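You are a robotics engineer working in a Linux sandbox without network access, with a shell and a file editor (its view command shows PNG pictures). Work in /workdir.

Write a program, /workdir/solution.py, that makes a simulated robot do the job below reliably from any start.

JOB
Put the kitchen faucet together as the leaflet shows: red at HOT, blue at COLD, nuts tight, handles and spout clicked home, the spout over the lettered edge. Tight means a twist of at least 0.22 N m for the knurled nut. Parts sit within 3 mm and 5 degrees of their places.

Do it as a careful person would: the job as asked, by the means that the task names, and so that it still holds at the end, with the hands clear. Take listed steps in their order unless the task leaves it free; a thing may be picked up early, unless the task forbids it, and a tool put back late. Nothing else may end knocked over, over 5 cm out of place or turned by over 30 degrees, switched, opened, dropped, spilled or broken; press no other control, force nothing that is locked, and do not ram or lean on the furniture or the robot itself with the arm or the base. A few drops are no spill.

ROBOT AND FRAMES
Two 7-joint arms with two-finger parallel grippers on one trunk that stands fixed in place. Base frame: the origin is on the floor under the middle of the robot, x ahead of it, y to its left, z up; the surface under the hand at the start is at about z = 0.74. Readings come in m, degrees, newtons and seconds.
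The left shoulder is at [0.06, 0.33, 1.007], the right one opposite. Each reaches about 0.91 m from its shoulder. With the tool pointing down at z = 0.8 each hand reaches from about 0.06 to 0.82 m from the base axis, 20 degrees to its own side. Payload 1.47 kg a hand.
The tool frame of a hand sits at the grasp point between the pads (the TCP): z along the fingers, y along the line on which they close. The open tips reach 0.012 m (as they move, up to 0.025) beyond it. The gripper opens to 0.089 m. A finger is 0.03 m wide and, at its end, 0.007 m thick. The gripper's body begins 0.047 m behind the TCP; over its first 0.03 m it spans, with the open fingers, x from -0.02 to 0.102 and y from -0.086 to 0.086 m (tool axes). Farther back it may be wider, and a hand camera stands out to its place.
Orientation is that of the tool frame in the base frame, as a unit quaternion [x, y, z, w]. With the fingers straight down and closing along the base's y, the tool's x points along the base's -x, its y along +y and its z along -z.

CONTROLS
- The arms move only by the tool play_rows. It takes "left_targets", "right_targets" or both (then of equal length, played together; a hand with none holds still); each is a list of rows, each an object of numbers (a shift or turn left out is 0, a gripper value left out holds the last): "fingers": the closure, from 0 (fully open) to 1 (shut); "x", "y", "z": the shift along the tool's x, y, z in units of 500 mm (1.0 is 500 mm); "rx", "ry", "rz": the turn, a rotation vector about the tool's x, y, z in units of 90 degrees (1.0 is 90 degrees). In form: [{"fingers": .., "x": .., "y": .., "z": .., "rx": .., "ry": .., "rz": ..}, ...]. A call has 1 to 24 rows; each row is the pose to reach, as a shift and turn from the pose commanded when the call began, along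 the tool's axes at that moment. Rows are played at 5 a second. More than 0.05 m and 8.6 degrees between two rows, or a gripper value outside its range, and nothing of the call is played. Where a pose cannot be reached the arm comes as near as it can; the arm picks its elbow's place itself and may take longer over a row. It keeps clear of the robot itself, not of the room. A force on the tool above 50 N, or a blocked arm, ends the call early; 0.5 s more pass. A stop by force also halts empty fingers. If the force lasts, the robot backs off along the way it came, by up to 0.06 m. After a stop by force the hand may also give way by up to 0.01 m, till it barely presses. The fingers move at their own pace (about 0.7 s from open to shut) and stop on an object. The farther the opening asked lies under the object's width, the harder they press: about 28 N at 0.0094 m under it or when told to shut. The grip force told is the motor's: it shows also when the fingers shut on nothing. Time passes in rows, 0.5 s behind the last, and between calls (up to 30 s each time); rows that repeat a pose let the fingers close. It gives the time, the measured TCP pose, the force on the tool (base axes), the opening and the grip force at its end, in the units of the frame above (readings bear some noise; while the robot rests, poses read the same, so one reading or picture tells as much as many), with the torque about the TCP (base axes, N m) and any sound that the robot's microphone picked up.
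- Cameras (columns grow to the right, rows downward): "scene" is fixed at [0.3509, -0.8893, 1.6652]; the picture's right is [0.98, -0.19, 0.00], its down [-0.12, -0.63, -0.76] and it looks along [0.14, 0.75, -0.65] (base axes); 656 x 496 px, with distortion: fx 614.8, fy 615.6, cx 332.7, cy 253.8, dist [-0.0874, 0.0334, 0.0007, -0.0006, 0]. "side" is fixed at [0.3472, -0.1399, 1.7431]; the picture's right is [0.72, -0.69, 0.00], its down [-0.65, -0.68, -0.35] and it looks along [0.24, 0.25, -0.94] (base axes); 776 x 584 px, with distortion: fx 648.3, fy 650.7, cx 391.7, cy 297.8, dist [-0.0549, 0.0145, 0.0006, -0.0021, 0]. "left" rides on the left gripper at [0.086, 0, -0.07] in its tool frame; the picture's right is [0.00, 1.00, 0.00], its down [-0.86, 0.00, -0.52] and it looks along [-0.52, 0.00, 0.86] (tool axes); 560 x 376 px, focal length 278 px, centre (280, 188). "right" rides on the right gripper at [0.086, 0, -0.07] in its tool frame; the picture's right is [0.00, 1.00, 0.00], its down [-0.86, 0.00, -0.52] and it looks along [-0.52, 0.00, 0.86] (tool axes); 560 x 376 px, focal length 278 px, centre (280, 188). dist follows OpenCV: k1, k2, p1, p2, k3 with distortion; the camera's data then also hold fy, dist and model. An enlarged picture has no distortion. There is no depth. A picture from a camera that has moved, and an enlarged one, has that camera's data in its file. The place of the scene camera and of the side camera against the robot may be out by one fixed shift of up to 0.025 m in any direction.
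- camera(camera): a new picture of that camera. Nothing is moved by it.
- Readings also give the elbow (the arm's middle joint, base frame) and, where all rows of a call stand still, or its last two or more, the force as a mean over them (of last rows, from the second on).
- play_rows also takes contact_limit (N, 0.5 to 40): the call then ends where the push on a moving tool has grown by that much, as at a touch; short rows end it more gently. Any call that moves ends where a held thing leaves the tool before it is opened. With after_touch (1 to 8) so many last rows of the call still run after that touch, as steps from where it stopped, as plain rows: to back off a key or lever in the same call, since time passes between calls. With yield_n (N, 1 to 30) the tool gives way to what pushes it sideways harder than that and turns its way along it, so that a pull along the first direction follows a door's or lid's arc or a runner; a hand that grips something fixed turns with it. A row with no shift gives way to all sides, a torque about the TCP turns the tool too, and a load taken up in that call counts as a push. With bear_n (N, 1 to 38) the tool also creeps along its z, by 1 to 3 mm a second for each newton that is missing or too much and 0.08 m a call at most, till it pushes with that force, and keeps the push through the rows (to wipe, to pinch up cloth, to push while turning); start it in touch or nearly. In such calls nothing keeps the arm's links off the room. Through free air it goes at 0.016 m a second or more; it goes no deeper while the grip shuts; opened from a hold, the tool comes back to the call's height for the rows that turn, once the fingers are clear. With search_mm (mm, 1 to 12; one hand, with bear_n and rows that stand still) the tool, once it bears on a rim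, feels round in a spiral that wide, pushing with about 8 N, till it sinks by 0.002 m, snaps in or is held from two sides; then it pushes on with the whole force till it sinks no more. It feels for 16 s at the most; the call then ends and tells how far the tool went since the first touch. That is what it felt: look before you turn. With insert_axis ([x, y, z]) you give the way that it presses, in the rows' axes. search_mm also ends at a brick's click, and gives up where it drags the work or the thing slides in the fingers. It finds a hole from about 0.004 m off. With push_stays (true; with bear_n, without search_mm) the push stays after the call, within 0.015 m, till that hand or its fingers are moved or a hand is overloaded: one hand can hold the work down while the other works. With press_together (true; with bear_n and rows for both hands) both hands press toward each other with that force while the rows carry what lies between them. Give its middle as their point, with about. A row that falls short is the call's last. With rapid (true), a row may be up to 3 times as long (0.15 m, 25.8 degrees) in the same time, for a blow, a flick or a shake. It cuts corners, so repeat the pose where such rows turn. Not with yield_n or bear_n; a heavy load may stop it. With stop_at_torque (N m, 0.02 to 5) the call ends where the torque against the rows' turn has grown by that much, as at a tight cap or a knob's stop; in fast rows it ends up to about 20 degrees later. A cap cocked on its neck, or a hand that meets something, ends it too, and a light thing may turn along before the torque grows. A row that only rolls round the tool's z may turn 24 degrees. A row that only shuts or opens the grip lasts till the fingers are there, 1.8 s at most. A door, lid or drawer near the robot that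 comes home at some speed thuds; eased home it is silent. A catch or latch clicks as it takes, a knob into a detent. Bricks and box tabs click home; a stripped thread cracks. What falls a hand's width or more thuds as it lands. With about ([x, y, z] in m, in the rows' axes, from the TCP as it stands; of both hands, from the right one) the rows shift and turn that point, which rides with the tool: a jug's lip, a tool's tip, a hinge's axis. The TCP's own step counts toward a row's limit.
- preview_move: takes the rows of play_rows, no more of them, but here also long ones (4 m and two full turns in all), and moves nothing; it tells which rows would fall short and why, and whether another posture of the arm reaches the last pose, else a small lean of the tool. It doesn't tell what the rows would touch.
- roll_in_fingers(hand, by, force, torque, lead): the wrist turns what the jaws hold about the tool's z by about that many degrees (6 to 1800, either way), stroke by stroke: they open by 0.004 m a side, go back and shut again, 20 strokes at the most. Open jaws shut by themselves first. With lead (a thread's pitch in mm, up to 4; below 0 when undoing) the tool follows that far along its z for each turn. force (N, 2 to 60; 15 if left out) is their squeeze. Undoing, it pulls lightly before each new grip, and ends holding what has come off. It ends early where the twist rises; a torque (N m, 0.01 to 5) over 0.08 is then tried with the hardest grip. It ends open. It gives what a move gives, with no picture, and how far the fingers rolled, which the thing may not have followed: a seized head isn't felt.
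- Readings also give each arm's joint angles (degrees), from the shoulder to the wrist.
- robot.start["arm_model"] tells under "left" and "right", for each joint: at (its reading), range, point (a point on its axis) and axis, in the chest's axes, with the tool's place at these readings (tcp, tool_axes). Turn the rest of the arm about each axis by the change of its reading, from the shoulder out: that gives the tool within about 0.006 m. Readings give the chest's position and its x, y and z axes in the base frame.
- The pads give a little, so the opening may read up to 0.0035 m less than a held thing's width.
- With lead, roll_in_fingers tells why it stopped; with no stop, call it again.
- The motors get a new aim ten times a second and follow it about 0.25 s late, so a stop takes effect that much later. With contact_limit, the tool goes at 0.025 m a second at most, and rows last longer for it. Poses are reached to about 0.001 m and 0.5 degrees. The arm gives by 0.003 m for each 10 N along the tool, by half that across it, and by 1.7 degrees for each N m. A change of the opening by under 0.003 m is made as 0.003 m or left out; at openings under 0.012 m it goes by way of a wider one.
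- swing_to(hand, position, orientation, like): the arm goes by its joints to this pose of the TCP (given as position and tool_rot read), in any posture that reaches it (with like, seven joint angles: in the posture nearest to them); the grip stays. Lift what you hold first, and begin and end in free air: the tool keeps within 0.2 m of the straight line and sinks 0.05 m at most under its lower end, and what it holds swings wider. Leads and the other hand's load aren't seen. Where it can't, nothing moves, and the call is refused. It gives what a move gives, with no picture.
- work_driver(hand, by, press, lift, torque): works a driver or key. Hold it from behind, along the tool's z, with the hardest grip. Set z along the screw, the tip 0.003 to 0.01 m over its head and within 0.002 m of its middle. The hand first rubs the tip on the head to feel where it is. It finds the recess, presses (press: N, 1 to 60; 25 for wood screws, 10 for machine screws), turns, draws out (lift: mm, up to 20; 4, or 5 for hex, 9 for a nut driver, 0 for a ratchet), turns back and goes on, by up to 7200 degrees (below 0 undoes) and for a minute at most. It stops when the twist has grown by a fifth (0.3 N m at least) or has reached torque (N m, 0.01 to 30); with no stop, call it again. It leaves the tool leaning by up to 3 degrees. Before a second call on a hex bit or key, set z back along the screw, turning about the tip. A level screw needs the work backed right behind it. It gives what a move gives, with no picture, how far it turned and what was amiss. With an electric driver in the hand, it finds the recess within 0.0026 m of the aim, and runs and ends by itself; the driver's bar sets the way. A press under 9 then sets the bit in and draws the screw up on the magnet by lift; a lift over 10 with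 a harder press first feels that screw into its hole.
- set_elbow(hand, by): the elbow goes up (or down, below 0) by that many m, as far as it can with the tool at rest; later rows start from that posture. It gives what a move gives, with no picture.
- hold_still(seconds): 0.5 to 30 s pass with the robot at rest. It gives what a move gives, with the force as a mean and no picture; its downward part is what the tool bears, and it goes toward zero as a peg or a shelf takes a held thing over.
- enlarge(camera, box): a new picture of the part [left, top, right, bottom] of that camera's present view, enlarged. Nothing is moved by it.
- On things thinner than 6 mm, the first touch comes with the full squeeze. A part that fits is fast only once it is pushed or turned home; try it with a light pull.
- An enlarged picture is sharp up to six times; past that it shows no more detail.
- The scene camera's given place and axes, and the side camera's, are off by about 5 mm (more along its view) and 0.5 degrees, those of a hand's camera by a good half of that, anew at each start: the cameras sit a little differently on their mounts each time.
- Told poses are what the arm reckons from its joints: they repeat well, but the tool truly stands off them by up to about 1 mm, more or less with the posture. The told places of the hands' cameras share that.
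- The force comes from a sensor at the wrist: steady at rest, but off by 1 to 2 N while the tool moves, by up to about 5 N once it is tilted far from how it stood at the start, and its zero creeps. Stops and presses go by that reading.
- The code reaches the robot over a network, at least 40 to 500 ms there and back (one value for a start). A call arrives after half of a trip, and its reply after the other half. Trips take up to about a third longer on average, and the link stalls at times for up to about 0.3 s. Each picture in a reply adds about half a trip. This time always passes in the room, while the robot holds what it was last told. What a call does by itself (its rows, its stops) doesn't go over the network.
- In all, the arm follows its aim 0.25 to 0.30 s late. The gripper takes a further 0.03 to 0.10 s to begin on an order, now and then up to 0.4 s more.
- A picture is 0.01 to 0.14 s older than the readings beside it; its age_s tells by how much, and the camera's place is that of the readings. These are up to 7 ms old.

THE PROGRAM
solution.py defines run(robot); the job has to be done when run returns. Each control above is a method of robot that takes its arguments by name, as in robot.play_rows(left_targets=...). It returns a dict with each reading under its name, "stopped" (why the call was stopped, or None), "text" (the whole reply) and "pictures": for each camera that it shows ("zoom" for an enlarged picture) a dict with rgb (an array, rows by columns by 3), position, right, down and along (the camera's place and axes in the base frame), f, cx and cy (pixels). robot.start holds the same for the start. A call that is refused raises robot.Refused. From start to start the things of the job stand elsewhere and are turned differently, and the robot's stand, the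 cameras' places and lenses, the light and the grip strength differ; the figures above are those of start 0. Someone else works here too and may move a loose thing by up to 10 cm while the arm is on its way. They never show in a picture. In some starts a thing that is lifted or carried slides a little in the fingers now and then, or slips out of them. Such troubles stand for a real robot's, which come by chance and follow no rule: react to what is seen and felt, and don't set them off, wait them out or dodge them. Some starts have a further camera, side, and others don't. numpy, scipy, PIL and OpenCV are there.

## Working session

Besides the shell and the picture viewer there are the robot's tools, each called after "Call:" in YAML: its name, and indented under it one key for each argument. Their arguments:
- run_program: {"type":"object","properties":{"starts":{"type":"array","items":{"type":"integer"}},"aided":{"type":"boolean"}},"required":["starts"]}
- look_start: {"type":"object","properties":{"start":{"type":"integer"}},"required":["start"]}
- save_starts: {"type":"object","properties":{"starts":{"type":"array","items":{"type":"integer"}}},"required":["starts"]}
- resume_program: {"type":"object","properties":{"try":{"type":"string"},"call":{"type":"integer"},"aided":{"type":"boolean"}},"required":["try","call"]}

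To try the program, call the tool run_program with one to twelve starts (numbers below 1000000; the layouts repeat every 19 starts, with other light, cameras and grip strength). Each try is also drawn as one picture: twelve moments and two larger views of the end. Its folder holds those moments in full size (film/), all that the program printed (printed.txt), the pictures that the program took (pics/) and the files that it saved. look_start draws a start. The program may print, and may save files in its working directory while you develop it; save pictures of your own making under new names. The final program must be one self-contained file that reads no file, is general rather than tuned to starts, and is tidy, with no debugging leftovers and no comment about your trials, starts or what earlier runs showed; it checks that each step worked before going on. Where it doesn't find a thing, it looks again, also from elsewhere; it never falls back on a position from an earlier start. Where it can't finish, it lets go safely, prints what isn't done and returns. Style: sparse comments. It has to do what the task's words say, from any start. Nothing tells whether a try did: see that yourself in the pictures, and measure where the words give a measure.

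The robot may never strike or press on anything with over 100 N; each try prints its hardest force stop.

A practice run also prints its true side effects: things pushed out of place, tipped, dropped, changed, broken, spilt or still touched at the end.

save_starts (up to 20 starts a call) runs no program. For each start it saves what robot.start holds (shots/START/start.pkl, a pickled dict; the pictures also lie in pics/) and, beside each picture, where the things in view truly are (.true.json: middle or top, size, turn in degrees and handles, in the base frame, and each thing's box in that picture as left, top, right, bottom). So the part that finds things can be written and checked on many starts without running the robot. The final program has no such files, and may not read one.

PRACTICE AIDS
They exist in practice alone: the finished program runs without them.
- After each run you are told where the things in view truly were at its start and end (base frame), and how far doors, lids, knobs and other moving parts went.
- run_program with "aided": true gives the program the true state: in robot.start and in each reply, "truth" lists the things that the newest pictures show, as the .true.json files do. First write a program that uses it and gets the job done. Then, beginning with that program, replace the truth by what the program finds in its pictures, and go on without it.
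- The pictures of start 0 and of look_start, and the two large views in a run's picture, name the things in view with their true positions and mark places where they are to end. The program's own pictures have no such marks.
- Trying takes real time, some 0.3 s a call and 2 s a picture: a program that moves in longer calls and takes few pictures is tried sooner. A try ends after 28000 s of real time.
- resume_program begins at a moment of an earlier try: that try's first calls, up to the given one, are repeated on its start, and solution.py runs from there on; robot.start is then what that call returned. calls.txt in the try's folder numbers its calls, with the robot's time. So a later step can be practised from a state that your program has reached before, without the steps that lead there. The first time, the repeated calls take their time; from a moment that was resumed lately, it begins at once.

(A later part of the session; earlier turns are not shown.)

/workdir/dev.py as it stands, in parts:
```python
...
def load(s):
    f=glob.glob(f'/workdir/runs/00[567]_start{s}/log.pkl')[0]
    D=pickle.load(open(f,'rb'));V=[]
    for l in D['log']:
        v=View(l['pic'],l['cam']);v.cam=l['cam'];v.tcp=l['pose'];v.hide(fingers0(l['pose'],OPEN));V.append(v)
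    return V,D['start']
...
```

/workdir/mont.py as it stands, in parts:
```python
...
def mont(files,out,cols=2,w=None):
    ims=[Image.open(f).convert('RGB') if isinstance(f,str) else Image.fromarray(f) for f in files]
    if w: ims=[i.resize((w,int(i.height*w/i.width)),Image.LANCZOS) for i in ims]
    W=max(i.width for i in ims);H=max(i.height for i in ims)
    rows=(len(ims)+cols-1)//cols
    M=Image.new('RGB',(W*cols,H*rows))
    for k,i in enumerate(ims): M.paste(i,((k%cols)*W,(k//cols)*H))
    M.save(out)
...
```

```bash
cd /workdir; cat src/c_shapes.py src/d_vision.py
```

```text
# ---------------------------------------------------------------- shapes
# A piece has a signed distance and edge samples: point, tangent and, for the outline of a
# round surface, its signed radius. Pieces are given in millimetres.

def line_edges(a, b, radius=0.0, step=2.5 * MM):
    a, b = np.asarray(a, float), np.asarray(b, float)
    count = int(np.clip(np.linalg.norm(b - a) / step, 2, 30))
    points = a + (np.arange(count)[:, None] + 0.5) / count * (b - a)
    return np.vstack([np.hstack([points, np.tile([*unit(b - a), r], (count, 1))])
                      for r in ({radius, -radius})])


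def circle_edges(radius, height):
    count = int(np.clip(radius * 2.5 / MM, 14, 40))
    angles = np.arange(count) * 2 * np.pi / count
    cos, sin, zero = np.cos(angles), np.sin(angles), np.zeros(count)
    return np.stack([radius * cos, radius * sin, zero + height, -sin, cos, zero, zero], axis=1)


def place_edges(pose, edges):
    return np.hstack([carry(pose, edges[:, :3]), edges[:, 3:6] @ pose[:3, :3].T, edges[:, 6:]])


def segment_distance(points, starts, ends):
    offset, along = points[:, None] - starts, ends - starts
    share = np.clip(np.einsum("nmi,mi->nm", offset, along) / (along ** 2).sum(1), 0, 1)
    offset -= share[..., None] * along
    return np.sqrt(np.einsum("nmi,nmi->nm", offset, offset).min(1))


class Lathe:
    """A closed profile of (radius, height) turned about an axis."""

    def __init__(self, profile, at=(0, 0, 0), axis=EZ, bands=()):
        self.profile = np.array(profile, float) * MM
        self.next = np.roll(self.profile, -1, axis=0)
        self.pose = frame(np.array(at) * MM, aligning(EZ, axis))
        edges = [circle_edges(r, z) for r, z in [*self.profile, *(np.array(bands) * MM)] if r > 0]
        edges += [line_edges(EZ * z0, EZ * z1, r0) for (r0, z0), (r1, z1) in zip(self.profile, self.next)
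                  if r0 == r1 > 0 and z1 - z0 > 3 * MM]
        self.edges = place_edges(self.pose, np.vstack(edges))

    def distance(self, points):
        local = carry(inverse(self.pose), points)
        flat = np.stack([np.hypot(local[:, 0], local[:, 1]), local[:, 2]], axis=1)
        skin = (self.profile[:, 0] > 0) | (self.next[:, 0] > 0)
        (r0, z0), (r1, z1) = self.profile[skin].T, self.next[skin].T
        r, z = flat[:, :1], flat[:, 1:]
        crossings = ((z0 > z) != (z1 > z)) & (r < r0 + (z - z0) * (r1 - r0) / (z1 - z0 + 1e-12))
        sign = 1 - 2 * (crossings.sum(1) % 2)
        return sign * segment_distance(flat, self.profile[skin], self.next[skin])


class Block:
    """A box between two corners; its upper edges may be rounded."""

    def __init__(self, low, high, rounding=0.0):
        low, high = np.array(low) * MM, np.array(high) * MM
        self.middle, self.half, self.rounding = (low + high) / 2, abs(high - low) / 2, rounding * MM
        signs = np.array([[-1, -1], [1, -1], [1, 1], [-1, 1], [-1, -1]])
        top = self.middle + (self.half - self.rounding) * np.c_[signs, np.ones(5)]
        foot = self.middle + self.half * np.c_[signs, -np.ones(5)]
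        self.corners = np.vstack([top[:4], foot[:4]])
        self.edges = np.vstack([line_edges(top[i], top[i + 1], self.rounding) for i in range(4)]
                               + [line_edges(foot[i], foot[i + 1]) for i in range(4)])

    def distance(self, points):
        beyond = abs(points - self.middle) - self.half + self.rounding
        return np.linalg.norm(np.maximum(beyond, 0), axis=1) + np.minimum(beyond.max(1), 0) - self.rounding


class Pipe:
    """A round tube along a path."""

    def __init__(self, path, radius):
        self.path, self.radius = np.array(path, float) * MM, radius * MM
        self.edges = np.vstack([line_edges(a, b, self.radius, 4 * MM)
                                for a, b in zip(self.path, self.path[1:])])

    def distance(self, points):
        return segment_distance(points, self.path[:-1], self.path[1:]) - self.radius


class Shape:
    """A rigid union of pieces. Marks are further edges on it; paint lists (point, colour)."""

    def __init__(self, pieces, marks=(), paint=()):
        self.pieces = pieces
        edges = np.vstack([piece.edges for piece in pieces] + list(marks))
        reach = abs(edges[:, 6:]) * np.sqrt(1 - np.minimum(edges[:, 3:6] ** 2, 1))
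        self.low, self.high = (edges[:, :3] - reach).min(0), (edges[:, :3] + reach).max(0)
        self.middle = (self.low + self.high) / 2
        self.edges = edges[(edges[:, 6] != 0) | (self.distance(edges[:, :3]) > -0.4 * MM)]
        self.paint = np.array([point for point, _ in paint], float).reshape(-1, 3) * MM
        self.colours = np.array([colour for _, colour in paint], int)
        across = unit(np.cross(self.edges[:, 3:6], [0.3, 0.9, 0.2])) * self.edges[:, 6:]
        self.skin = np.vstack([self.edges[:, :3] + across,
                               self.edges[:, :3] + np.cross(self.edges[:, 3:6], across)])[::3]

    def distance(self, points, within=0.02):
        """Signed distance; beyond `within` it is only a lower bound."""
        result = np.linalg.norm(np.maximum(abs(points - self.middle) - (self.high - self.low) / 2, 0), axis=1)
        near = result <= within
        if near.any():
            result[near] = np.min([piece.distance(points[near]) for piece in self.pieces], axis=0)
        return result


def outline(corners):
    corners = np.array(corners, float) * MM
    return np.vstack([line_edges(a, b) for a, b in zip(corners, np.roll(corners, -1, axis=0))])


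def hole_edges(radius, at):
    return place_edges(frame(np.array(at) * MM), circle_edges(radius * MM, 0))


RED, BLUE, BRASS, DARK = range(4)

# The body's frame: on the table under the middle post, x away from the lettering, y toward HOT.
SPAN, SLAB_TOP, POST_TOP = 101.6, 50, 90
POST = [(10.5, 60), (15, 60), (15, 88.7), (13.7, POST_TOP), (11.7, POST_TOP), (10.5, 88.8)]
BODY = Shape(
    [Block((-64.5, -160, 22), (54, 160, SLAB_TOP), 1), Block((-17.5, -118, SLAB_TOP), (17.5, 118, 60), 1.5)]
    + [Lathe(POST, (0, y, 0)) for y in (SPAN, 0, -SPAN)],
    [outline([(x, y + dy, SLAB_TOP) for x, dy in ((-59, -27), (-35, -27), (-35, 27), (-59, 27))])
     for y in (102, -102)],
    [((x, side * y, SLAB_TOP), colour) for side, colour in ((1, RED), (-1, BLUE))
     for x in (-54, -40) for y in (81, 102, 123)] + [((0, y, 60), BRASS) for y in (-70, -35, 35, 70)])
HOLDER = Shape([Block((-30, -24, 0), (30, 24, 25.5))], [hole_edges(10.2, (0, 0, 25.5))])
RACK = Shape([Block((-65, -22, 0), (65, 22, 12))], [hole_edges(10.6, (x, 0, 12)) for x in (-40, 40)])
PLATE = Shape([Block((-27, -130, 0), (27, 130, 16), 2)],
              [hole_edges(16.4, (0, y, 16)) for y in (SPAN, 0, -SPAN)])
NUT = Shape([Lathe([(15, 0), (21, 0), (21, 18), (19.2, 19.7), (6.3, 19.7), (6.3, 15.5), (15, 15.5)])],
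            paint=[((0, 0, 18), DARK)])
COLLAR = Shape([Lathe([(16.2, 0), (20.4, 0), (20.4, 22.5), (19.4, 23.5), (16.2, 23.5)])])


def cartridge_shape(colour):
    profile = [(0, 0), (9, 0), (10, 1), (10, 28), (14, 28), (14, 30.5), (5, 30.5), (5, 55), (3.8, 56), (0, 56)]
    return Shape([Lathe(profile, bands=[(10, 4), (10, 7)])],
                 paint=[((0, 0, z), colour) for z in (14, 22)] + [((0, 0, z), BRASS) for z in (46, 52)])


def handle_shape(colour):
    hub = [(5.3, 0), (15, 0), (15, 12), (11, 16), (11, 30.5), (9.5, 32.5), (8.3, 32.5), (8.3, 34),
           (0, 34), (0, 18), (5.3, 18)]
    spoke = [(0, 9), (5, 9), (5, 26.5), (3.5, 28), (0, 28)]
    return Shape([Lathe(hub)] + [Lathe(spoke, (0, 0, 25), axis) for axis in (EX, EY, -EX, -EY)],
                 paint=[((x, y, 34), colour) for x in (-3, 3) for y in (-3, 3)])


# The spout's frame: at the end of its plug, z up the shank, the outlet toward -x.
TUBE, BEND, BEND_HEIGHT = 9, 50, 136


def on_bend(degrees):
    angle = np.radians(degrees)
    return np.array([BEND * (np.cos(angle) - 1), 0, BEND_HEIGHT + BEND * np.sin(angle)])


SPOUT = Shape(
    [Lathe([(0, 0), (9, 0), (10, 1), (10, 28), (19.5, 28), (19.5, 33), (14.5, 38), (0, 38)],
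           bands=[(10, 7), (10, 9.3), (10, 15), (10, 17.3)]),
     Pipe([(0, 0, 39), *map(on_bend, range(0, 181, 15)), (-2 * BEND, 0, 121)], TUBE),
     Lathe([(0, 0), (10.5, 0), (10.5, 18), (0, 18)], (-2 * BEND, 0, 103))],
    paint=[((0, 0, z), BRASS) for z in (4, 12, 21)])


# ---------------------------------------------------------------- pictures

class View:
    """A picture with its camera; `clear` masks what the gripper does not hide."""

    def __init__(self, picture, hand=None, mount=np.eye(4)):
        self.rgb, self.f, self.hand = picture["rgb"], float(picture["f"]), hand
        self.centre = np.array([picture["cx"], picture["cy"]]) - 0.5
        axes = np.stack([picture["right"], picture["down"], picture["along"]], axis=1)
        self.told = frame(picture["position"], Rotation.from_matrix(axes).as_matrix())
        self.clear = np.ones(self.rgb.shape[:2], np.uint8)
        self.levels = {}
        self.set_mount(mount)

    def set_mount(self, mount):
        self.pose = self.told @ mount
        self.eye = self.pose[:3, 3]

    def project(self, points):
        local = (points - self.eye) @ self.pose[:3, :3]
        depth = np.maximum(local[..., 2], 1e-3)
        return self.centre + self.f * local[..., :2] / depth[..., None], depth

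    def rays(self, pixels):
        return np.c_[(pixels - self.centre) / self.f, np.ones(len(pixels))] @ self.pose[:3, :3].T

    def shows(self, points):
        pixels = self.project(points)[0]
        return sample(self.clear, pixels, cv2.INTER_NEAREST) > 0

    def hide(self, hulls):
        self.clear[:] = 0
        self.clear[3:-3, 3:-3] = 1
        for corners in hulls:
            pixels = np.clip(self.project(corners)[0], -2e4, 2e4).astype(np.int32)
            cv2.fillConvexPoly(self.clear, cv2.convexHull(pixels), 0)

    def level(self, k):
        """The picture, halved k times."""
        if k not in self.levels:
            self.levels[k] = (cv2.pyrDown(self.level(k - 1) if k > 1 else self.rgb) if k
                              else cv2.GaussianBlur(self.rgb, (0, 0), 0.6))
        return self.levels[k]

    def contour(self, edges):
        return edges[:, :3] + edges[:, 6:] * unit(np.cross(edges[:, 3:6], self.eye - edges[:, :3]))


def sample(image, pixels, how=cv2.INTER_LINEAR):
    grid = np.clip(pixels, -1e4, 1e4).astype(np.float32).reshape(-1, 2)
    count = len(grid)
    grid = np.vstack([grid, np.zeros((512 - count % 512, 2), np.float32)]).reshape(-1, 512, 2)
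    values = cv2.remap(image, grid, None, how)
    return values.reshape(-1, *image.shape[2:])[:count].reshape(pixels.shape[:-1] + image.shape[2:])


def distance_to(solids, points, within=0.02):
    result = np.full(len(points), 1.0)
    for shape, pose in solids:
        result = np.minimum(result, shape.distance(carry(inverse(pose), points), within))
    return result


SIGHT_STEPS = np.r_[0.8, 1.6, 2.6, 4, 6, 8.5, 11.5, np.arange(15, 90, 5.0)] * MM


def in_sight(view, points, solids):
    seen = view.shows(points)
    steps = points[seen, None] + SIGHT_STEPS[:, None] * unit(view.eye - points[seen])[:, None]
    depth = distance_to(solids, steps.reshape(-1, 3), 0).reshape(-1, len(SIGHT_STEPS))
    seen[seen] = depth.min(1) > -0.25 * MM
    return seen


def edge_candidates(view, edges, spread):
    """For each sample: the picture's edges across it, as offsets in metres and weights."""
    points = view.contour(edges)
    pixels, depth = view.project(points)
    along = unit(view.project(points + 1e-4 * edges[:, 3:6])[0] - pixels)
    normals = np.stack([-along[:, 1], along[:, 0]], axis=1)
    normals[((pixels - view.project(edges[:, :3])[0]) * normals).sum(1) < 0] *= -1
    scale = view.f / depth
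    k = int(np.clip(np.floor(np.log2(min(spread, 2.5 * MM) * np.median(scale) / 1.6)), 0, 3))
    per_metre = np.median(scale) / 2 ** k
    reach = int(np.ceil((3 * spread + 4 * MM) * per_metre)) + 2
    steps = np.arange(-reach, reach + 1.0)
    spots = pixels[:, None] / 2 ** k + steps[:, None] * normals[:, None]
    strips = [sample(view.level(k), spots + tap * along[:, None]).astype(np.float32) for tap in (-1.5, 0, 1.5)]
    profile = sum(strips) / 3
    across = (((profile[:, 2:] - profile[:, :-2]) / 2) ** 2).mean(2)
    askew = (((strips[2] - strips[0])[:, 1:-1] / 3) ** 2).mean(2)
    strength = np.sqrt(across)
    before, here, after = strength[:, :-2], strength[:, 1:-1], strength[:, 2:]
    peak = (here >= before) & (here > after)
    shift = np.where(peak, 0.5 * (before - after) / np.minimum(before - 2 * here + after, -1e-6), 0)
    weights = peak * (np.maximum(across - 5 * askew, 0) / (across + FAINT ** 2))[:, 1:-1]
    # Highlights run inside a shiny tube; its outline is the edge with none close outside it.
    outer = np.zeros_like(weights)
    for by in range(2, int(OUTER * MM * per_metre) + 1):
        outer[:, :-by] = np.maximum(outer[:, :-by], weights[:, by:])
    weights *= 1 - 0.9 * outer * (abs(edges[:, 6:]) > 3 * MM)
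    return pixels, normals / scale[:, None], (steps[2:-2] + shift) * 2 ** k / scale[:, None], weights


FAINT, OUTER = 1.8, 5


def fit_edges(build, slack, views, solids, spreads):
    """Moves the edges build(x, view) onto those of the pictures; slack is the prior on x.

    Returns x and the support: how much more edge lies on the samples than beside them.
    """
    size = len(slack)
    x, support, firmness = np.zeros(size), 0.0, np.diag((MM / np.array(slack, float)) ** 2)
    sight = {}
    for spread in np.array(spreads) * MM:
        found = []
        for view in views:
            edges = build(x, view)
            if view not in sight or spread > MM:
                sight[view] = in_sight(view, view.contour(edges), solids(x, view)) & (
                    np.linalg.norm(np.cross(edges[:, 3:6], unit(view.eye - edges[:, :3])), axis=1) > 0.25)
            seen = sight[view]
            if seen.sum() < 8:
                continue
            pixels, normals, offsets, weights = edge_candidates(view, edges[seen], spread)
            slopes = [((view.project(view.contour(build(x + step, view)[seen]))[0] - pixels) * normals).sum(1) / 0.1
                      for step in np.eye(size) * 0.1]
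            beside = sum((weights * np.exp(-0.5 * ((offsets - by) / spread) ** 2)).max(1) / 2
                         for by in (-2.5 * MM, 2.5 * MM))
            order = np.argsort(-weights * np.exp(-0.1 * (offsets / spread) ** 2), axis=1)[:, :3]
            found.append((np.reshape(slopes, (size, len(pixels))).T, np.take_along_axis(offsets, order, 1),
                          np.take_along_axis(weights, order, 1), beside))
        if not found:
            return x, 0.0
        slopes, offsets, weights, beside = (np.concatenate(part) for part in zip(*found))
        step = np.zeros(size)
        for _ in range(8):
            share = weights * np.exp(-0.5 * ((offsets - (slopes @ step)[:, None]) / spread) ** 2)
            trust = share.sum(1) + 1e-9
            target = (share * offsets).sum(1) / trust
            weighted = slopes.T * (trust / (trust + 0.3))
            step = np.linalg.solve(weighted @ slopes + firmness, weighted @ target - firmness @ x)
        x, support = x + step, float((share.max(1) - beside).sum() / (len(share) + 20))
    return x, support


# Slack along x, y, z in millimetres and about them in degrees.
LYING, LEVEL, LOOSE = (20, 20, 0, 0, 0, 20), (20, 20, 20, 0, 0, 20), (20,) * 6
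FINE = (2, 1.2, 0.7, 0.5)


def fit(shape, pose, views, slack=LOOSE, spreads=FINE, others=(), axes=np.eye(3)):
    """Fits a shape's pose to the pictures; returns it with its support."""
    free = np.flatnonzero(slack)
    pivot = frame(carry(pose, shape.middle), axes)
    rest = inverse(pivot) @ pose
    cache = {}

    def moved(x):
        change = np.zeros(6)
        change[free] = x
        return pivot @ frame(change[:3] * MM, turn(change[3:])) @ rest

    def build(x, _):
        if x.tobytes() not in cache:
            cache[x.tobytes()] = place_edges(moved(x), shape.edges)
        return cache[x.tobytes()]

    x, support = fit_edges(build, np.array(slack)[free], views,
                           lambda x, _: [(shape, moved(x)), *others], spreads)
    return moved(x), support


def calibrate(views):
    """How the two hand cameras truly sit, and the points in space of features that views share."""
    sift = cv2.SIFT_create(1500, contrastThreshold=0.02)
    features = []
    for view in views:
        points, marks = sift.detectAndCompute(cv2.cvtColor(view.rgb, cv2.COLOR_RGB2GRAY), view.clear)
        pixels = np.array([point.pt for point in points]) - 0.25
        features.append((np.c_[(pixels - view.centre) / view.f, np.ones(len(pixels))], marks))
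    pairs = []
    for i, j in combinations(range(len(views)), 2):
        (rays_a, marks_a), (rays_b, marks_b) = features[i], features[j]
        likeness = unit(marks_a) @ unit(marks_b).T
        second, best = np.partition(likeness, -2, axis=1)[:, -2:].T
        pairs += [(i, j, rays_a[k], rays_b[likeness[k].argmax()])
                  for k in np.flatnonzero(1 - best < 0.62 * (1 - second))]
    if len(pairs) < 100:
        raise Trouble("too few features to calibrate the hand cameras")
    first, second, rays_a, rays_b = map(np.array, zip(*pairs))
    told = np.array([view.told for view in views])
    hands = [list(SIDES).index(view.hand) for view in views]

    def mounts(x):
        return np.array([frame(part[:3] * MM, turn(part[3:])) for part in x.reshape(2, 6)])

    def meet(x):
        poses = told @ mounts(x)[hands]
        a = np.einsum("nij,nj->ni", poses[first, :3, :3], rays_a)
        b = np.einsum("nij,nj->ni", poses[second, :3, :3], rays_b)
        base, normal = poses[second, :3, 3] - poses[first, :3, 3], np.cross(a, b)
        square = (normal ** 2).sum(1)
        s, t = ((np.cross(base, ray) * normal).sum(1) / square for ray in (b, a))
        miss = (base * normal).sum(1) / np.sqrt(square) / np.hypot(s, t) * 556
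        return miss, poses[first, :3, 3] + a * s[:, None], np.minimum(s, t)

    x = np.zeros(12)
    miss, points, depth = meet(x)
    good = (abs(miss) < 25) & (depth > 0.1) & (depth < 0.7) & (points[:, 2] > TABLE - 0.05)
    for scale in (4, 1.2, 0.5):
        x = least_squares(lambda x: np.r_[meet(x)[0][good], x * np.tile([0.1, 0.1, 0.1, 1, 1, 1], 2)], x,
                          loss="cauchy", f_scale=scale).x
    miss, points, _ = meet(x)
    return dict(zip(SIDES, mounts(x))), points[good & (abs(miss) < 1)]


def refit_mounts(mounts, body, views):
    """Refines the cameras' mounts with the faucet body, whose height is known, as the target."""
    def change(x, hand):
        part = x[6 * list(SIDES).index(hand):][:6]
        return frame(part[:3] * MM, turn(part[3:]))

    def placed(x, view):
        moved = body @ frame([x[12] * MM, x[13] * MM, 0], turn(EZ * x[14]))
        return view.pose @ inverse(view.pose @ change(x, view.hand)) @ moved

    x, _ = fit_edges(lambda x, view: place_edges(placed(x, view), BODY.edges),
                     [0.5, 0.5, 2, 0.05, 0.05, 0.05] * 2 + [9] * 3, views,
                     lambda x, view: [(BODY, placed(x, view))], (2, 1.2, 0.7, 0.5, 0.4))
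    return {hand: mounts[hand] @ change(x, hand) for hand in SIDES}


def picture_features(view, blur):
    """Edge direction (as a doubled angle), business and colours, blurred by that many pixels."""
    k = int(np.clip(np.floor(np.log2(blur / 1.5)), 0, 3))
    image = view.level(k).astype(np.float32)
    gx, gy = (cv2.Scharr(image, -1, *d, scale=1 / 32) for d in ((1, 0), (0, 1)))
    xx, xy, yy = (gx * gx).mean(2), (gx * gy).mean(2), (gy * gy).mean(2)
    total = xx + yy + 3.0 ** 2
    logs = np.log(image + 6)
    warm, cool = logs[..., 0] - logs[..., 1], logs[..., 2] - logs[..., 1]
    colours = [np.minimum((warm - 0.5) / 0.25, (cool + 0.5) / 0.2), (cool - 0.25) / 0.2,
               np.minimum((-cool - 0.42) / 0.15, (0.62 - warm) / 0.1), (40 - image.max(2)) / 15]
    maps = [(yy - xx) / total, -2 * xy / total, (xx + yy) / total] + [np.clip(c, 0, 1) for c in colours]
    clear = view.clear[::2 ** k, ::2 ** k].astype(np.float32)
    return cv2.GaussianBlur(np.dstack(maps + [np.ones_like(xx)]) * clear[..., None], (0, 0), blur / 2 ** k), k


PAIRS = np.array([(0, 0), (1, 1), (2, 2), (0, 1), (0, 2), (1, 2)]).T


class Evidence:
    """What the pictures say about edges and colours, gathered in a grid of cells."""

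    def __init__(self, views, low, high, step):
        self.low, self.step = np.array(low, float), step
        self.size = np.ceil((np.array(high) - low) / step).astype(int) + 1
        self.places = (self.low + step * np.indices(self.size).reshape(3, -1).T).astype(np.float32)
        cells = np.zeros((len(self.places), 12), np.float32)
        for view in views:
            maps, k = picture_features(view, 0.6 * step * view.f / max(view.eye[2] - TABLE - 0.03, 0.2))
            halves = [np.ascontiguousarray(maps[..., i:i + 4]) for i in (0, 4)]
            right, down, along = view.pose[:3, :3].T.astype(np.float32)
            for first in range(0, len(cells), 60000):
                pixels = view.project(self.places[first:first + 60000])[0].astype(np.float32)
                seen = np.flatnonzero(((pixels > 0) & (pixels < view.clear.shape[::-1])).all(1))
                found = np.hstack([sample(half, pixels[seen] / 2 ** k) for half in halves])
                slant = ((pixels[seen] - view.centre) / view.f).astype(np.float32)
                u, v = right - slant[:, :1] * along, down - slant[:, 1:] * along
                a, b = found[:, :1] * u + found[:, 1:2] * v, found[:, 1:2] * u - found[:, :1] * v
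                cells[first + seen] += np.hstack([a[:, PAIRS[0]] * u[:, PAIRS[1]] + b[:, PAIRS[0]] * v[:, PAIRS[1]],
                                                  found[:, 2:]])
        cells /= cells[:, 11:] + 0.7
        self.grain, self.busy, self.colours = cells[:, :6].copy(), cells[:, 6].copy(), cells[:, 7:11].copy()

    def cell(self, points):
        index = np.rint((points - self.low) / self.step).astype(np.int32)
        inside = ((index >= 0) & (index < self.size)).all(-1)
        return (index[..., 0] * self.size[1] + index[..., 1]) * self.size[2] + index[..., 2], inside

    def scores(self, shape, rotations, places, samples=60):
        """How well the shape fits at each rotation and place (one place each)."""
        edges = shape.edges[::max(1, len(shape.edges) // samples)]
        result = []
        for first in range(0, len(places), 4000):
            spins, at = rotations[first:first + 4000].transpose(0, 2, 1), places[first:first + 4000, None]
            cells, inside = self.cell(at + edges[:, :3] @ spins)
            tangents = (edges[:, 3:6] @ spins).astype(np.float32)
            wanted = tangents[..., PAIRS[0]] * tangents[..., PAIRS[1]] * np.float32([1, 1, 1, 2, 2, 2])
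            score = (np.einsum("nmc,nmc->nm", self.grain[cells * inside], wanted) * inside).mean(1)
            if len(shape.paint):
                cells, inside = self.cell(at + shape.paint @ spins)
                score += 0.25 * (self.colours[cells * inside, shape.colours] * inside).mean(1)
            result.append(score)
        return np.concatenate(result)

    def search(self, shape, rotations, places, slack, count=6, samples=60):
        """The best distinct poses near the given ones, with their scores."""
        random = np.random.default_rng(0)
        scores = self.scores(shape, rotations, places, samples)
        middles, found = places + rotations @ shape.middle, []
        while len(found) < count and len(scores) and scores.max() > -1:
            best = scores.argmax()
            rotation, middle = rotations[best], middles[best]
            alike = np.einsum("nij,ij->n", rotations[:, :, 2:], rotation[:, 2:]) > 0.8
            scores[alike & (np.linalg.norm(middles - middle, axis=1) < 0.015)] = -1
            for share in (1, 0.7, 0.5, 0.3, 0.2):
                change = random.normal(size=(250, 6)) * slack * share * (np.arange(250) > 0)[:, None]
                spins = Rotation.from_rotvec(change[:, 3:], degrees=True).as_matrix() @ rotation
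                tried = self.scores(shape, spins, middle + change[:, :3] * MM - spins @ shape.middle, samples)
                rotation, middle = spins[tried.argmax()], middle + change[tried.argmax(), :3] * MM
            found.append((frame(middle - rotation @ shape.middle, rotation), float(tried.max())))
        return sorted(found, key=lambda entry: -entry[1])


def each_with_each(rotations, places):
    return np.repeat(rotations, len(places), axis=0), np.tile(places, (len(rotations), 1))


def yaws(angles):
    return np.array([turn(EZ * angle) for angle in angles])


def floor_grid(low, high, step):
    xs, ys = np.meshgrid(np.arange(low[0], high[0], step), np.arange(low[1], high[1], step))
    return np.c_[xs.ravel(), ys.ravel(), np.full(xs.size, TABLE)]
```

```bash
cd /workdir; for f in dev.py xlib.py solution.py t8.py t9.py t10.py par.sh survey_collect.py sl.py; do echo "#### $f"; cat $f; done
```

```text
#### dev.py
import os
os.environ["OMP_NUM_THREADS"]=os.environ["OPENBLAS_NUM_THREADS"]="1"
import glob,pickle,time,json,sys
for f in sorted(glob.glob('/workdir/src/*.py')): exec(compile(open(f).read(),f,'exec'))
from mont import mont
np.set_printoptions(precision=4,suppress=True,linewidth=160)
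def overlay(view,solids,around=None,size=0.05,out=460,others=()):
    if around is None: im=view.rgb.copy(); k=1;o=np.zeros(2)
    else:
        uv,d=view.project(np.array(around)); h=size*view.f/d; k=out/2/h; o=uv-h
        im=cv2.warpAffine(view.rgb,np.array([[k,0,-k*o[0]],[0,k,-k*o[1]]]),(out,out),flags=cv2.INTER_CUBIC)
    for sh,pose in solids:
        e=place_edges(pose,sh.edges);P=view.contour(e);s=in_sight(view,P,list(solids)+list(others))
        for u in (view.project(P[s])[0]-o)*k: cv2.circle(im,tuple(np.round(u*16).astype(int)),16,(0,255,0),-1,cv2.LINE_AA,4)
    return im
def fingers0(pose,w):
    return [carry(pose,Block((-18,s*(w/2/MM-2),-45),(18,s*(w/2/MM+22),tip_reach(w)/MM+2)).corners) for s in(1,-1)]
def old_views():
    L=pickle.load(open('/workdir/runs/004_start0/log.pkl','rb'));cal=pickle.load(open('/workdir/cal0.pkl','rb'))
    V={}
    for i,l in enumerate(L):
        if l['cam'] in cal:
            x=cal[l['cam']];v=View(l['pic'],l['cam'],frame(x[:3]*MM,turn(x[3:])));v.tag=l['tag'];v.cam=l['cam'];v.hide(fingers0(frame(*l['pose']),OPEN));V[i]=v
    return V
def load(s):
    f=glob.glob(f'/workdir/runs/00[567]_start{s}/log.pkl')[0]
    D=pickle.load(open(f,'rb'));V=[]
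    for l in D['log']:
        v=View(l['pic'],l['cam']);v.cam=l['cam'];v.tcp=l['pose'];v.hide(fingers0(l['pose'],OPEN));V.append(v)
    return V,D['start']
import copy
def fit_dims(make,dims,groups,spreads=(1.5,1,0.7,0.5,0.4),fixed=(),free=LOOSE,perview=False,rounds=1):
    """groups: list of (pose, views). returns dims, poses"""
    dims={k:v+1e-3*np.sin(i+1) for i,(k,v) in enumerate(dims.items())}
    keys=[k for k in dims if k not in fixed]
    poses=[g[0] for g in groups]
    for sp in list(spreads)+[spreads[-1]]*rounds:
        sh=make(**dims); E0=sh.edges
        dE=[]
        for k in keys:
            e=make(**{**dims,k:dims[k]+1e-5}).edges; dE.append((e-E0)/1e-5)
        dE=np.array(dE); W=[]
        for i,(p0,vs) in enumerate(groups):
            poses[i],s=fit(sh,poses[i],vs,free,(sp,))
            for v in vs:
                pv=fit(sh,poses[i],[v],(9,9,9,0,0,0),(max(sp,0.8),sp))[0] if perview else poses[i]
                if gap(pv,poses[i])[0]>0.003: pv=poses[i]
                w=copy.copy(v); w.pose=inverse(pv)@v.pose; w.eye=w.pose[:3,3]; W.append(w)
        def build(x,_):
            T=frame(x[len(keys):]*MM)
            return place_edges(T,E0+np.tensordot(x[:len(keys)],dE,1))
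        x,s=fit_edges(build,[3]*(len(keys)+3),W,lambda x,_:[(sh,np.eye(4))],(sp,))
        for k,d in zip(keys,x): dims[k]+=d
        poses=[p@frame(x[len(keys):]*MM) for p in poses]
    print({k:round(float(v),2) for k,v in dims.items()},round(s,3))
    return make(**dims),poses
cv2.setNumThreads(1)
def loadc(s):
    C={**pickle.load(open('/workdir/cal_0.pkl','rb')),**pickle.load(open('/workdir/cal_10.pkl','rb'))}
    V,st=load(s)
    for v in V: v.set_mount(C[s,v.cam])
    return V,st,C[s]
#### xlib.py
np.set_printoptions(precision=4,suppress=True,linewidth=160)
import re,json
LOG=[]
def zoom(a,tag,box=(140,110,420,298)):
    p=a.robot.enlarge(camera=a.name,box=list(box))['pictures']['zoom']
    LOG.append(dict(tag=tag,cam=a.name,pic=p,pose=a.pose,w=a.width));pickle.dump(LOG,open('log.pkl','wb'))
def mosaic(robot,h,k=2):
    W,H=560,376
    img=np.zeros((H*k,W*k,3),np.uint8)
    for j in range(k):
        for i in range(k):
            p=robot.enlarge(camera=h,box=[i*W/k,j*H/k,(i+1)*W/k,(j+1)*H/k])['pictures']['zoom']
            img[j*H:(j+1)*H,i*W:(i+1)*W]=p['rgb']
            if i==j==0: first=dict(p)
    first['rgb']=img
    return first
def show(a,tag,r=None):
    R=a.readings
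    extra={k:v for k,v in (r or {}).items() if not re.match('left_|right_|chest|clock|text|pictures|truth|arm_model',k) and v is not None}
    print(tag,'t',R['clock'],'p',a.pose[:3,3],'F',a.read('force'),'T',a.read('torque'),'w',a.width,'g',a.read('grip_force'),extra)
def truth(robot,cam='scene'):
    r=robot.camera(camera=cam)
    return r['truth']
def setup(robot):
    R=dict(pickle.load(open('/workdir/shots/0/start.pkl','rb')));R.update(robot.start)
    R.update(robot.hold_still(seconds=0.5))
    return [Arm(robot,R,n) for n in SIDES]
def settle(a): a.rest()
def tool(z,x): 
    z=unit(z);x=unit(x-z*(z@x));return np.stack([x,np.cross(z,x),z],1)
def up(p,d): return shifted(p,[0,0,d])
def back(p,d): return p@frame([0,0,-d])
def pick(a,g,w0,tag,h=0.08):
    a.travel(back(g,h),w0);a.rest();zoom(a,tag+' pre',(0,0,560,376))
    r=a.move(back(g,0.03));r=a.move(g,contact_limit=6);a.rest();show(a,tag+' down',r)
    a.grip(0);a.rest();show(a,tag+' grip')
def press(a,n,rows=5,**k):
    ax=a.aim[:3,:3].T@-EZ
    r=a.play([a.aim]*rows,bear_n=n,**({'insert_axis':ax.tolist()} if 'search_mm' in k else {}),**k);show(a,f'press {n} {k}',r);return r
B=frame([0.649,0.030,0.74])
def T(robot,key): 
    t={(t['name'],*t['centre'],t['yaw'],t['tilt'],*t['foot_top_z']) for c in('side','scene') for t in truth(robot,c) if key in t['name']}
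    print(*t,sep='\n')
def show(a,tag,r=None):
    R=a.readings
    extra={k:v for k,v in (r or {}).items() if not re.match('left_|right_|chest|clock|text|pictures|truth|arm_model|stopped in|.* joints allow',k) and v is not None}
    if 'stopped' in extra: extra['stopped']=extra['stopped'].split('; the commanded')[0][8:]
    print(tag,'t',R['clock'],'p',a.pose[:3,3],'F',a.read('force'),'T',a.read('torque'),'w',a.width,'g',a.read('grip_force'),extra or '')
def push(a,zero,limit,step=0.003,stop=None,n=40):
    ref=a.pose
    for k in range(n):
        F=a.read('force')-zero
        ref=shifted(ref,[F[0]*0.0001,F[1]*0.0001,0])
        e=ref[:3,3]-a.pose[:3,3];rot=turn_of(ref[:3,:3]@a.pose[:3,:3].T)
        aim=frame(a.aim[:3,3]+[e[0]*0.8,e[1]*0.8,-step],turn(rot*0.8)@a.aim[:3,:3])
        r=a.play([aim]*3);print('  z',a.pose[2,3],'F',a.read('force')-zero,r['stopped'] or '',r.get('sound',''),[l for l in r['text'].split('\n') if 'click' in l or 'heard' in l])
        if r['stopped'] or a.read('force')[2]-zero[2]>limit: break
    a.move(a.pose,step=0.01);a.rest();show(a,'relaxed')
def roll(a,**k):
    r=a.call('roll_in_fingers',hand=a.name,**k);a.aim=a.pose;show(a,f'roll {k}',r);return r
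def exact(a,g):
    for k in range(3):
        a.rest();d=gap(a.pose,g)
        if d[0]<0.0005 and d[1]<0.3: break
        a.move(a.aim@inverse(a.pose)@g)
def push(a,zero,limit,step=0.003,floor=0,n=40):
    ref=a.pose
    for k in range(n):
        F=a.read('force')-zero
        ref=shifted(ref,[F[0]*0.0001,F[1]*0.0001,0])
        e=ref[:3,3]-a.pose[:3,3];rot=turn_of(ref[:3,:3]@a.pose[:3,:3].T)
        aim=frame(a.aim[:3,3]+[e[0]*0.8,e[1]*0.8,-step],turn(rot*0.8)@a.aim[:3,:3])
        r=a.play([aim]*3);print('  z',a.pose[2,3],'F',a.read('force')-zero,a.read('torque'),r['stopped'] or '',r.get('heard',''))
        if r['stopped'] or a.read('force')[2]-zero[2]>limit or a.pose[2,3]<floor: break
    a.move(a.pose,step=0.01);a.rest();show(a,'relaxed')
#### solution.py
import glob,pickle
for f in sorted(glob.glob('/workdir/src/*.py'))+['/workdir/xlib.py','/workdir/exp.py']: exec(compile(open(f).read(),f,'exec'))
#### t8.py
from dev import *
M=pickle.load(open('mounts.pkl','rb'));out={}
for s in map(int,sys.argv[1:]):
    V,st=load(s);t0=time.time()
    sv=[]
    for n in SIDES:
        v=View(st['pictures'][n]);v.hide(fingers0(Arm(None,st,n).pose,OPEN));sv.append(v)
    lo,hi=np.array([0.35,-0.45,TABLE]),np.array([0.95,0.45,TABLE+0.1])
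    E=Evidence(sv,lo,hi,0.008)
    c=E.search(BODY,*each_with_each(yaws(range(-30,31,6)),floor_grid(lo,hi,0.012)),(6,6,0,0,0,3),2,samples=120)
    B0=c[0][0];t1=time.time()
    for v in V: v.set_mount(M[s,v.cam])
    E=Evidence(V,B0[:3,3]-[0.15,0.25,0],B0[:3,3]+[0.15,0.25,0.1],0.005)
    c2=E.search(BODY,*each_with_each(yaws(heading(B0[:,0])+np.arange(-12,13,3)),floor_grid(B0[:3,3]-0.03,B0[:3,3]+0.03,0.005)),(3,3,0,0,0,1.5),1,samples=200)
    B,su=fit(BODY,c2[0][0],V,LYING,(3,2,1.2));t2=time.time()
    for n in SIDES:
        vs=[v for v in V if v.cam==n];m=refit_mount(M[s,n],B,vs);d=inverse(M[s,n])@m
        for v in vs: v.set_mount(m)
        out[s,n]=m
    B,su2=fit(BODY,B,V,LYING,(1,0.7,0.5));out[s]=B;t3=time.time()
    o=[(BODY,B)]
    H,sh=fit(HOLDER,B@frame([0.05,-0.225,0]),V,LYING,others=o);K,sk=fit(RACK,B@frame([0,0.225,0]),V,LYING,others=o)
    P=[t for t in st['truth'] if t['name']=='deck plate'][0];Pp=inverse(B)@frame(P['centre'],turn(EZ*(P['yaw']+90)))
    gaps=[-0.0645-carry(Pp,[0.027,y,0])[0] for y in(-0.075,0,0.075)]
    reach=[min(np.linalg.norm((carry(B,[0,y*MM,0])-[0.06,k*0.33,0])[:2]) for k in(1,-1)) for y in(SPAN,0,-SPAN)]
    print(s,np.round([x[1] for x in c],2),'%.0f %.0f'%(gap(B0,B)[0]/MM,gap(B0,B)[1]),B[:2,3],'%.1f %.2f'%(heading(B[:,0]),su2),'H',((inverse(B)@H)[:2,3]/MM).round(1),'%.2f'%sh,'K',((inverse(B)@K)[:2,3]/MM).round(1),'%.2f'%sk,'gap',np.round(np.array(gaps)/MM),'reach',np.round(reach,3),'t %.1f %.1f %.1f'%(t1-t0,t2-t1,t3-t2),flush=True)
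pickle.dump(out,open(f'cal_{sys.argv[1]}.pkl','wb'))
#### t9.py
from dev import *
SH={'hot cartridge':cartridge_shape(RED),'cold cartridge':cartridge_shape(BLUE),'red capped handle':handle_shape(RED),'blue capped handle':handle_shape(BLUE),'knurled nut':NUT,'spout collar':COLLAR,'deck plate':PLATE}
for s in map(int,sys.argv[1:]):
    V,st,B=loadc(s);t0=time.time()
    fx=[(BODY,B),(HOLDER,B@frame([0.05,-0.225,0])),(RACK,B@frame([0,0.225,0]))]
    lo,hi=np.array([0.35,B[1,3]-0.42,TABLE]),np.array([B[0,3]+0.2,B[1,3]+0.4,TABLE+0.06])
    E=Evidence(V,lo,hi,0.003);t1=time.time()
    G=floor_grid(lo,hi,0.003);G=G[distance_to(fx,G+[0,0,0.025])>0.008]
    txt=f'{s} '
    for n,sh in SH.items():
        T=[t for t in st['truth'] if t['name']==n]
        if n=='deck plate': c=E.search(sh,*each_with_each(yaws(range(0,180,4)),G[::23]),(3,6,0,0,0,2),3)
        else: c=E.search(sh,*each_with_each(yaws((0,30,60) if 'handle' in n else (0,)),G[E.busy[E.cell(G+[0,0,0.02])[0]]>0.03]),(1.5,1.5,0,0,0,10),4)
        r=[]
        for p,sc in c:
            q,su=fit(sh,p,V,LYING,others=fx);e=min([np.linalg.norm(q[:2,3]-t['centre'][:2]) for t in T]+[9])/MM
            r.append('%.2f/%.2f'%(sc,su)+('(%.1f)'%e if e<9 else ''))
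        txt+=n[:6]+' '+' '.join(r[:3 if n=='knurled nut' else 2]).replace('0.','.')+' | '
    print(txt,'%.1f %.1f'%(t1-t0,time.time()-t1),flush=True)
#### t10.py
from dev import *
SH={'hot cartridge':cartridge_shape(RED),'cold cartridge':cartridge_shape(BLUE),'knurled nut':NUT,'spout collar':COLLAR}
out={}
for s in map(int,sys.argv[1:]):
    V,st,B=loadc(s);Bt=frame(np.round(B[:3,3],2));t0=time.time()
    M,pts=calibrate(V);t1=time.time();txt=f'{s} {len(pts)} %.1f'%(t1-t0)
    for stage in(0,1):
        if stage: M=refit_mounts(M,B,V)
        for v in V: v.set_mount(M[v.hand])
        B,su=fit(BODY,Bt,V,LYING)
        for n in SIDES:
            p,su=fit(BODY,Bt,[v for v in V if v.hand==n],(9,9,9,0,0,3));txt+=' %s %.2f'%(((p[:3,3]-Bt[:3,3])/MM).round(1),heading(p[:,0]))
        txt+=' |'
    e=[np.linalg.norm(fit(SH[t['name']],frame([*t['centre'][:2],TABLE]),V,LYING)[0][:2,3]-t['centre'][:2])/MM for t in st['truth'] if t['name'] in SH]
    print(txt,np.round(e,1),flush=True)
    for n in SIDES: out[s,n]=M[n]
    out[s]=B;out[s,'pts']=pts
pickle.dump(out,open(f'cal2_{sys.argv[1]}.pkl','wb'))
#### par.sh
#!/bin/bash
(python $1 0 1 2 3 4 5 6 7 8 9 > o1.txt 2>&1 &  python $1 10 11 12 13 14 15 16 17 18 > o2.txt 2>&1; wait); cat o1.txt o2.txt
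#### survey_collect.py
for f in('a_geometry','b_arm'): exec(open(f'/workdir/src/{f}.py').read())
import pickle,json
def mosaic(robot,h,k=2):
    W,H=560,376
    img=np.zeros((H*k,W*k,3),np.uint8)
    for j in range(k):
        for i in range(k):
            p=robot.enlarge(camera=h,box=[i*W/k,j*H/k,(i+1)*W/k,(j+1)*H/k])['pictures']['zoom']
            img[j*H:(j+1)*H,i*W:(i+1)*W]=p['rgb']
            if i==j==0: first=dict(p)
    first['rgb']=img
    return first
def run(robot):
    R=dict(robot.start); arms={n:Arm(robot,R,n) for n in SIDES}
    T={t['name']:t for t in robot.start['truth']}
    pl=T['deck plate']['centre']
    c=np.array([pl[0]+0.115,0.5*pl[1]+0.25*(R['left_position'][1]+R['right_position'][1]),0.74])
    log=[]
    park={n:frame([0.27,a.side*0.45,1.05],hand_axes(a.side*40)) for n,a in arms.items()}
    arms['left'].swing(park['left'])
    for n in('right','left'):
        a=arms[n];s=a.side
        for dx,dy,h,yaw,pitch in[(-0.2,0.12,0.35,0,-10),(-0.06,0.03,0.35,90,-15),(0.03,0.16,0.34,180,-18),(-0.05,0.34,0.32,270,3)]:
            A=hand_axes(s*yaw,pitch); g=frame(c+[dx,s*dy,h]-A@[0.086,0,-0.07],A)
            while a.solve(g,0.005) is None: g=shifted(g,unit(a.shoulder-g[:3,3])*[0.01,0.01,0])
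            if yaw==0: a.swing(g)
            else: a.travel(g)
            a.rest(); a.aim=a.pose
            log.append(dict(cam=n,pic=mosaic(robot,n),pose=a.pose,width=a.width))
        a.travel(frame([0.3,s*0.45,1.05],hand_axes(s*180)))
    pickle.dump(dict(log=log,start=robot.start),open('log.pkl','wb'))
#### sl.py
import sys,pickle,glob
from mont import mont
d=sorted(glob.glob('runs/*'))[-1] if sys.argv[1]=='-' else glob.glob(f'runs/{sys.argv[1]}*')[0]
L=pickle.load(open(d+'/log.pkl','rb'))
idx=list(map(int,sys.argv[2:])) or range(len(L))
print(d,[(i,L[i]['tag']) for i in idx])
mont([L[i]['pic']['rgb'] for i in idx],'v/a.png',2 if len(idx)<5 else 3,None if len(idx)<5 else 480)
```

```bash
cd /workdir; cat mont.py; python - <<'E'
from dev import *
ims=[]
for s in range(19):
    st=pickle.load(open(f'shots/{s}/start.pkl','rb'))
    im=st['pictures']['scene']['rgb'].copy()
    im=np.ascontiguousarray(im[60:330,230:600]);cv2.putText(im,str(s),(5,20),0,0.7,(255,255,0),2);ims.append(im)
mont(ims,'v/a.png',5,None)
st=pickle.load(open('shots/0/start.pkl','rb'))
V,st=load(0)
for t in st['truth']: print(t)
E
```

```text
import sys
from PIL import Image
def mont(files,out,cols=2,w=None):
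    ims=[Image.open(f).convert('RGB') if isinstance(f,str) else Image.fromarray(f) for f in files]
    if w: ims=[i.resize((w,int(i.height*w/i.width)),Image.LANCZOS) for i in ims]
    W=max(i.width for i in ims);H=max(i.height for i in ims)
    rows=(len(ims)+cols-1)//cols
    M=Image.new('RGB',(W*cols,H*rows))
    for k,i in enumerate(ims): M.paste(i,((k%cols)*W,(k//cols)*H))
    M.save(out)
if __name__=='__main__':
    mont(sys.argv[4:],sys.argv[1],int(sys.argv[2]),int(sys.argv[3]) or None)
{'name': 'deck plate', 'centre': [0.537, 0.049, 0.748], 'size': [0.26, 0.054, 0.016], 'yaw': -94.0, 'tilt': 0, 'foot_top_z': [0.74, 0.756]}
{'name': 'hot cartridge', 'centre': [0.535, 0.218, 0.768], 'size': [0.028, 0.028, 0.056], 'yaw': -162.0, 'tilt': 0, 'foot_top_z': [0.74, 0.796]}
{'name': 'cold cartridge', 'centre': [0.782, 0.248, 0.768], 'size': [0.028, 0.028, 0.056], 'yaw': -164.0, 'tilt': 0, 'foot_top_z': [0.74, 0.796]}
{'name': 'spout collar', 'centre': [0.415, 0.086, 0.752], 'size': [0.041, 0.041, 0.024], 'yaw': 124.0, 'tilt': 0, 'foot_top_z': [0.74, 0.763]}
{'name': 'knurled nut', 'centre': [0.481, 0.282, 0.75], 'size': [0.042, 0.042, 0.02], 'yaw': -178.0, 'tilt': 0, 'foot_top_z': [0.74, 0.76]}
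{'name': 'red capped handle', 'centre': [0.448, -0.128, 0.757], 'size': [0.056, 0.056, 0.034], 'yaw': -95.0, 'tilt': 0, 'foot_top_z': [0.74, 0.774]}
{'name': 'knurled nut', 'centre': [0.439, 0.205, 0.75], 'size': [0.042, 0.042, 0.02], 'yaw': -66.0, 'tilt': 0, 'foot_top_z': [0.74, 0.76]}
{'name': 'blue capped handle', 'centre': [0.506, -0.202, 0.757], 'size': [0.056, 0.056, 0.034], 'yaw': 180.0, 'tilt': 0, 'foot_top_z': [0.74, 0.774]}
{'name': 'faucet spout', 'centre': [0.579, -0.085, 0.779], 'size': [0.039, 0.13, 0.195], 'yaw': 58.0, 'tilt': 88, 'foot_top_z': [0.733, 0.825]}
```

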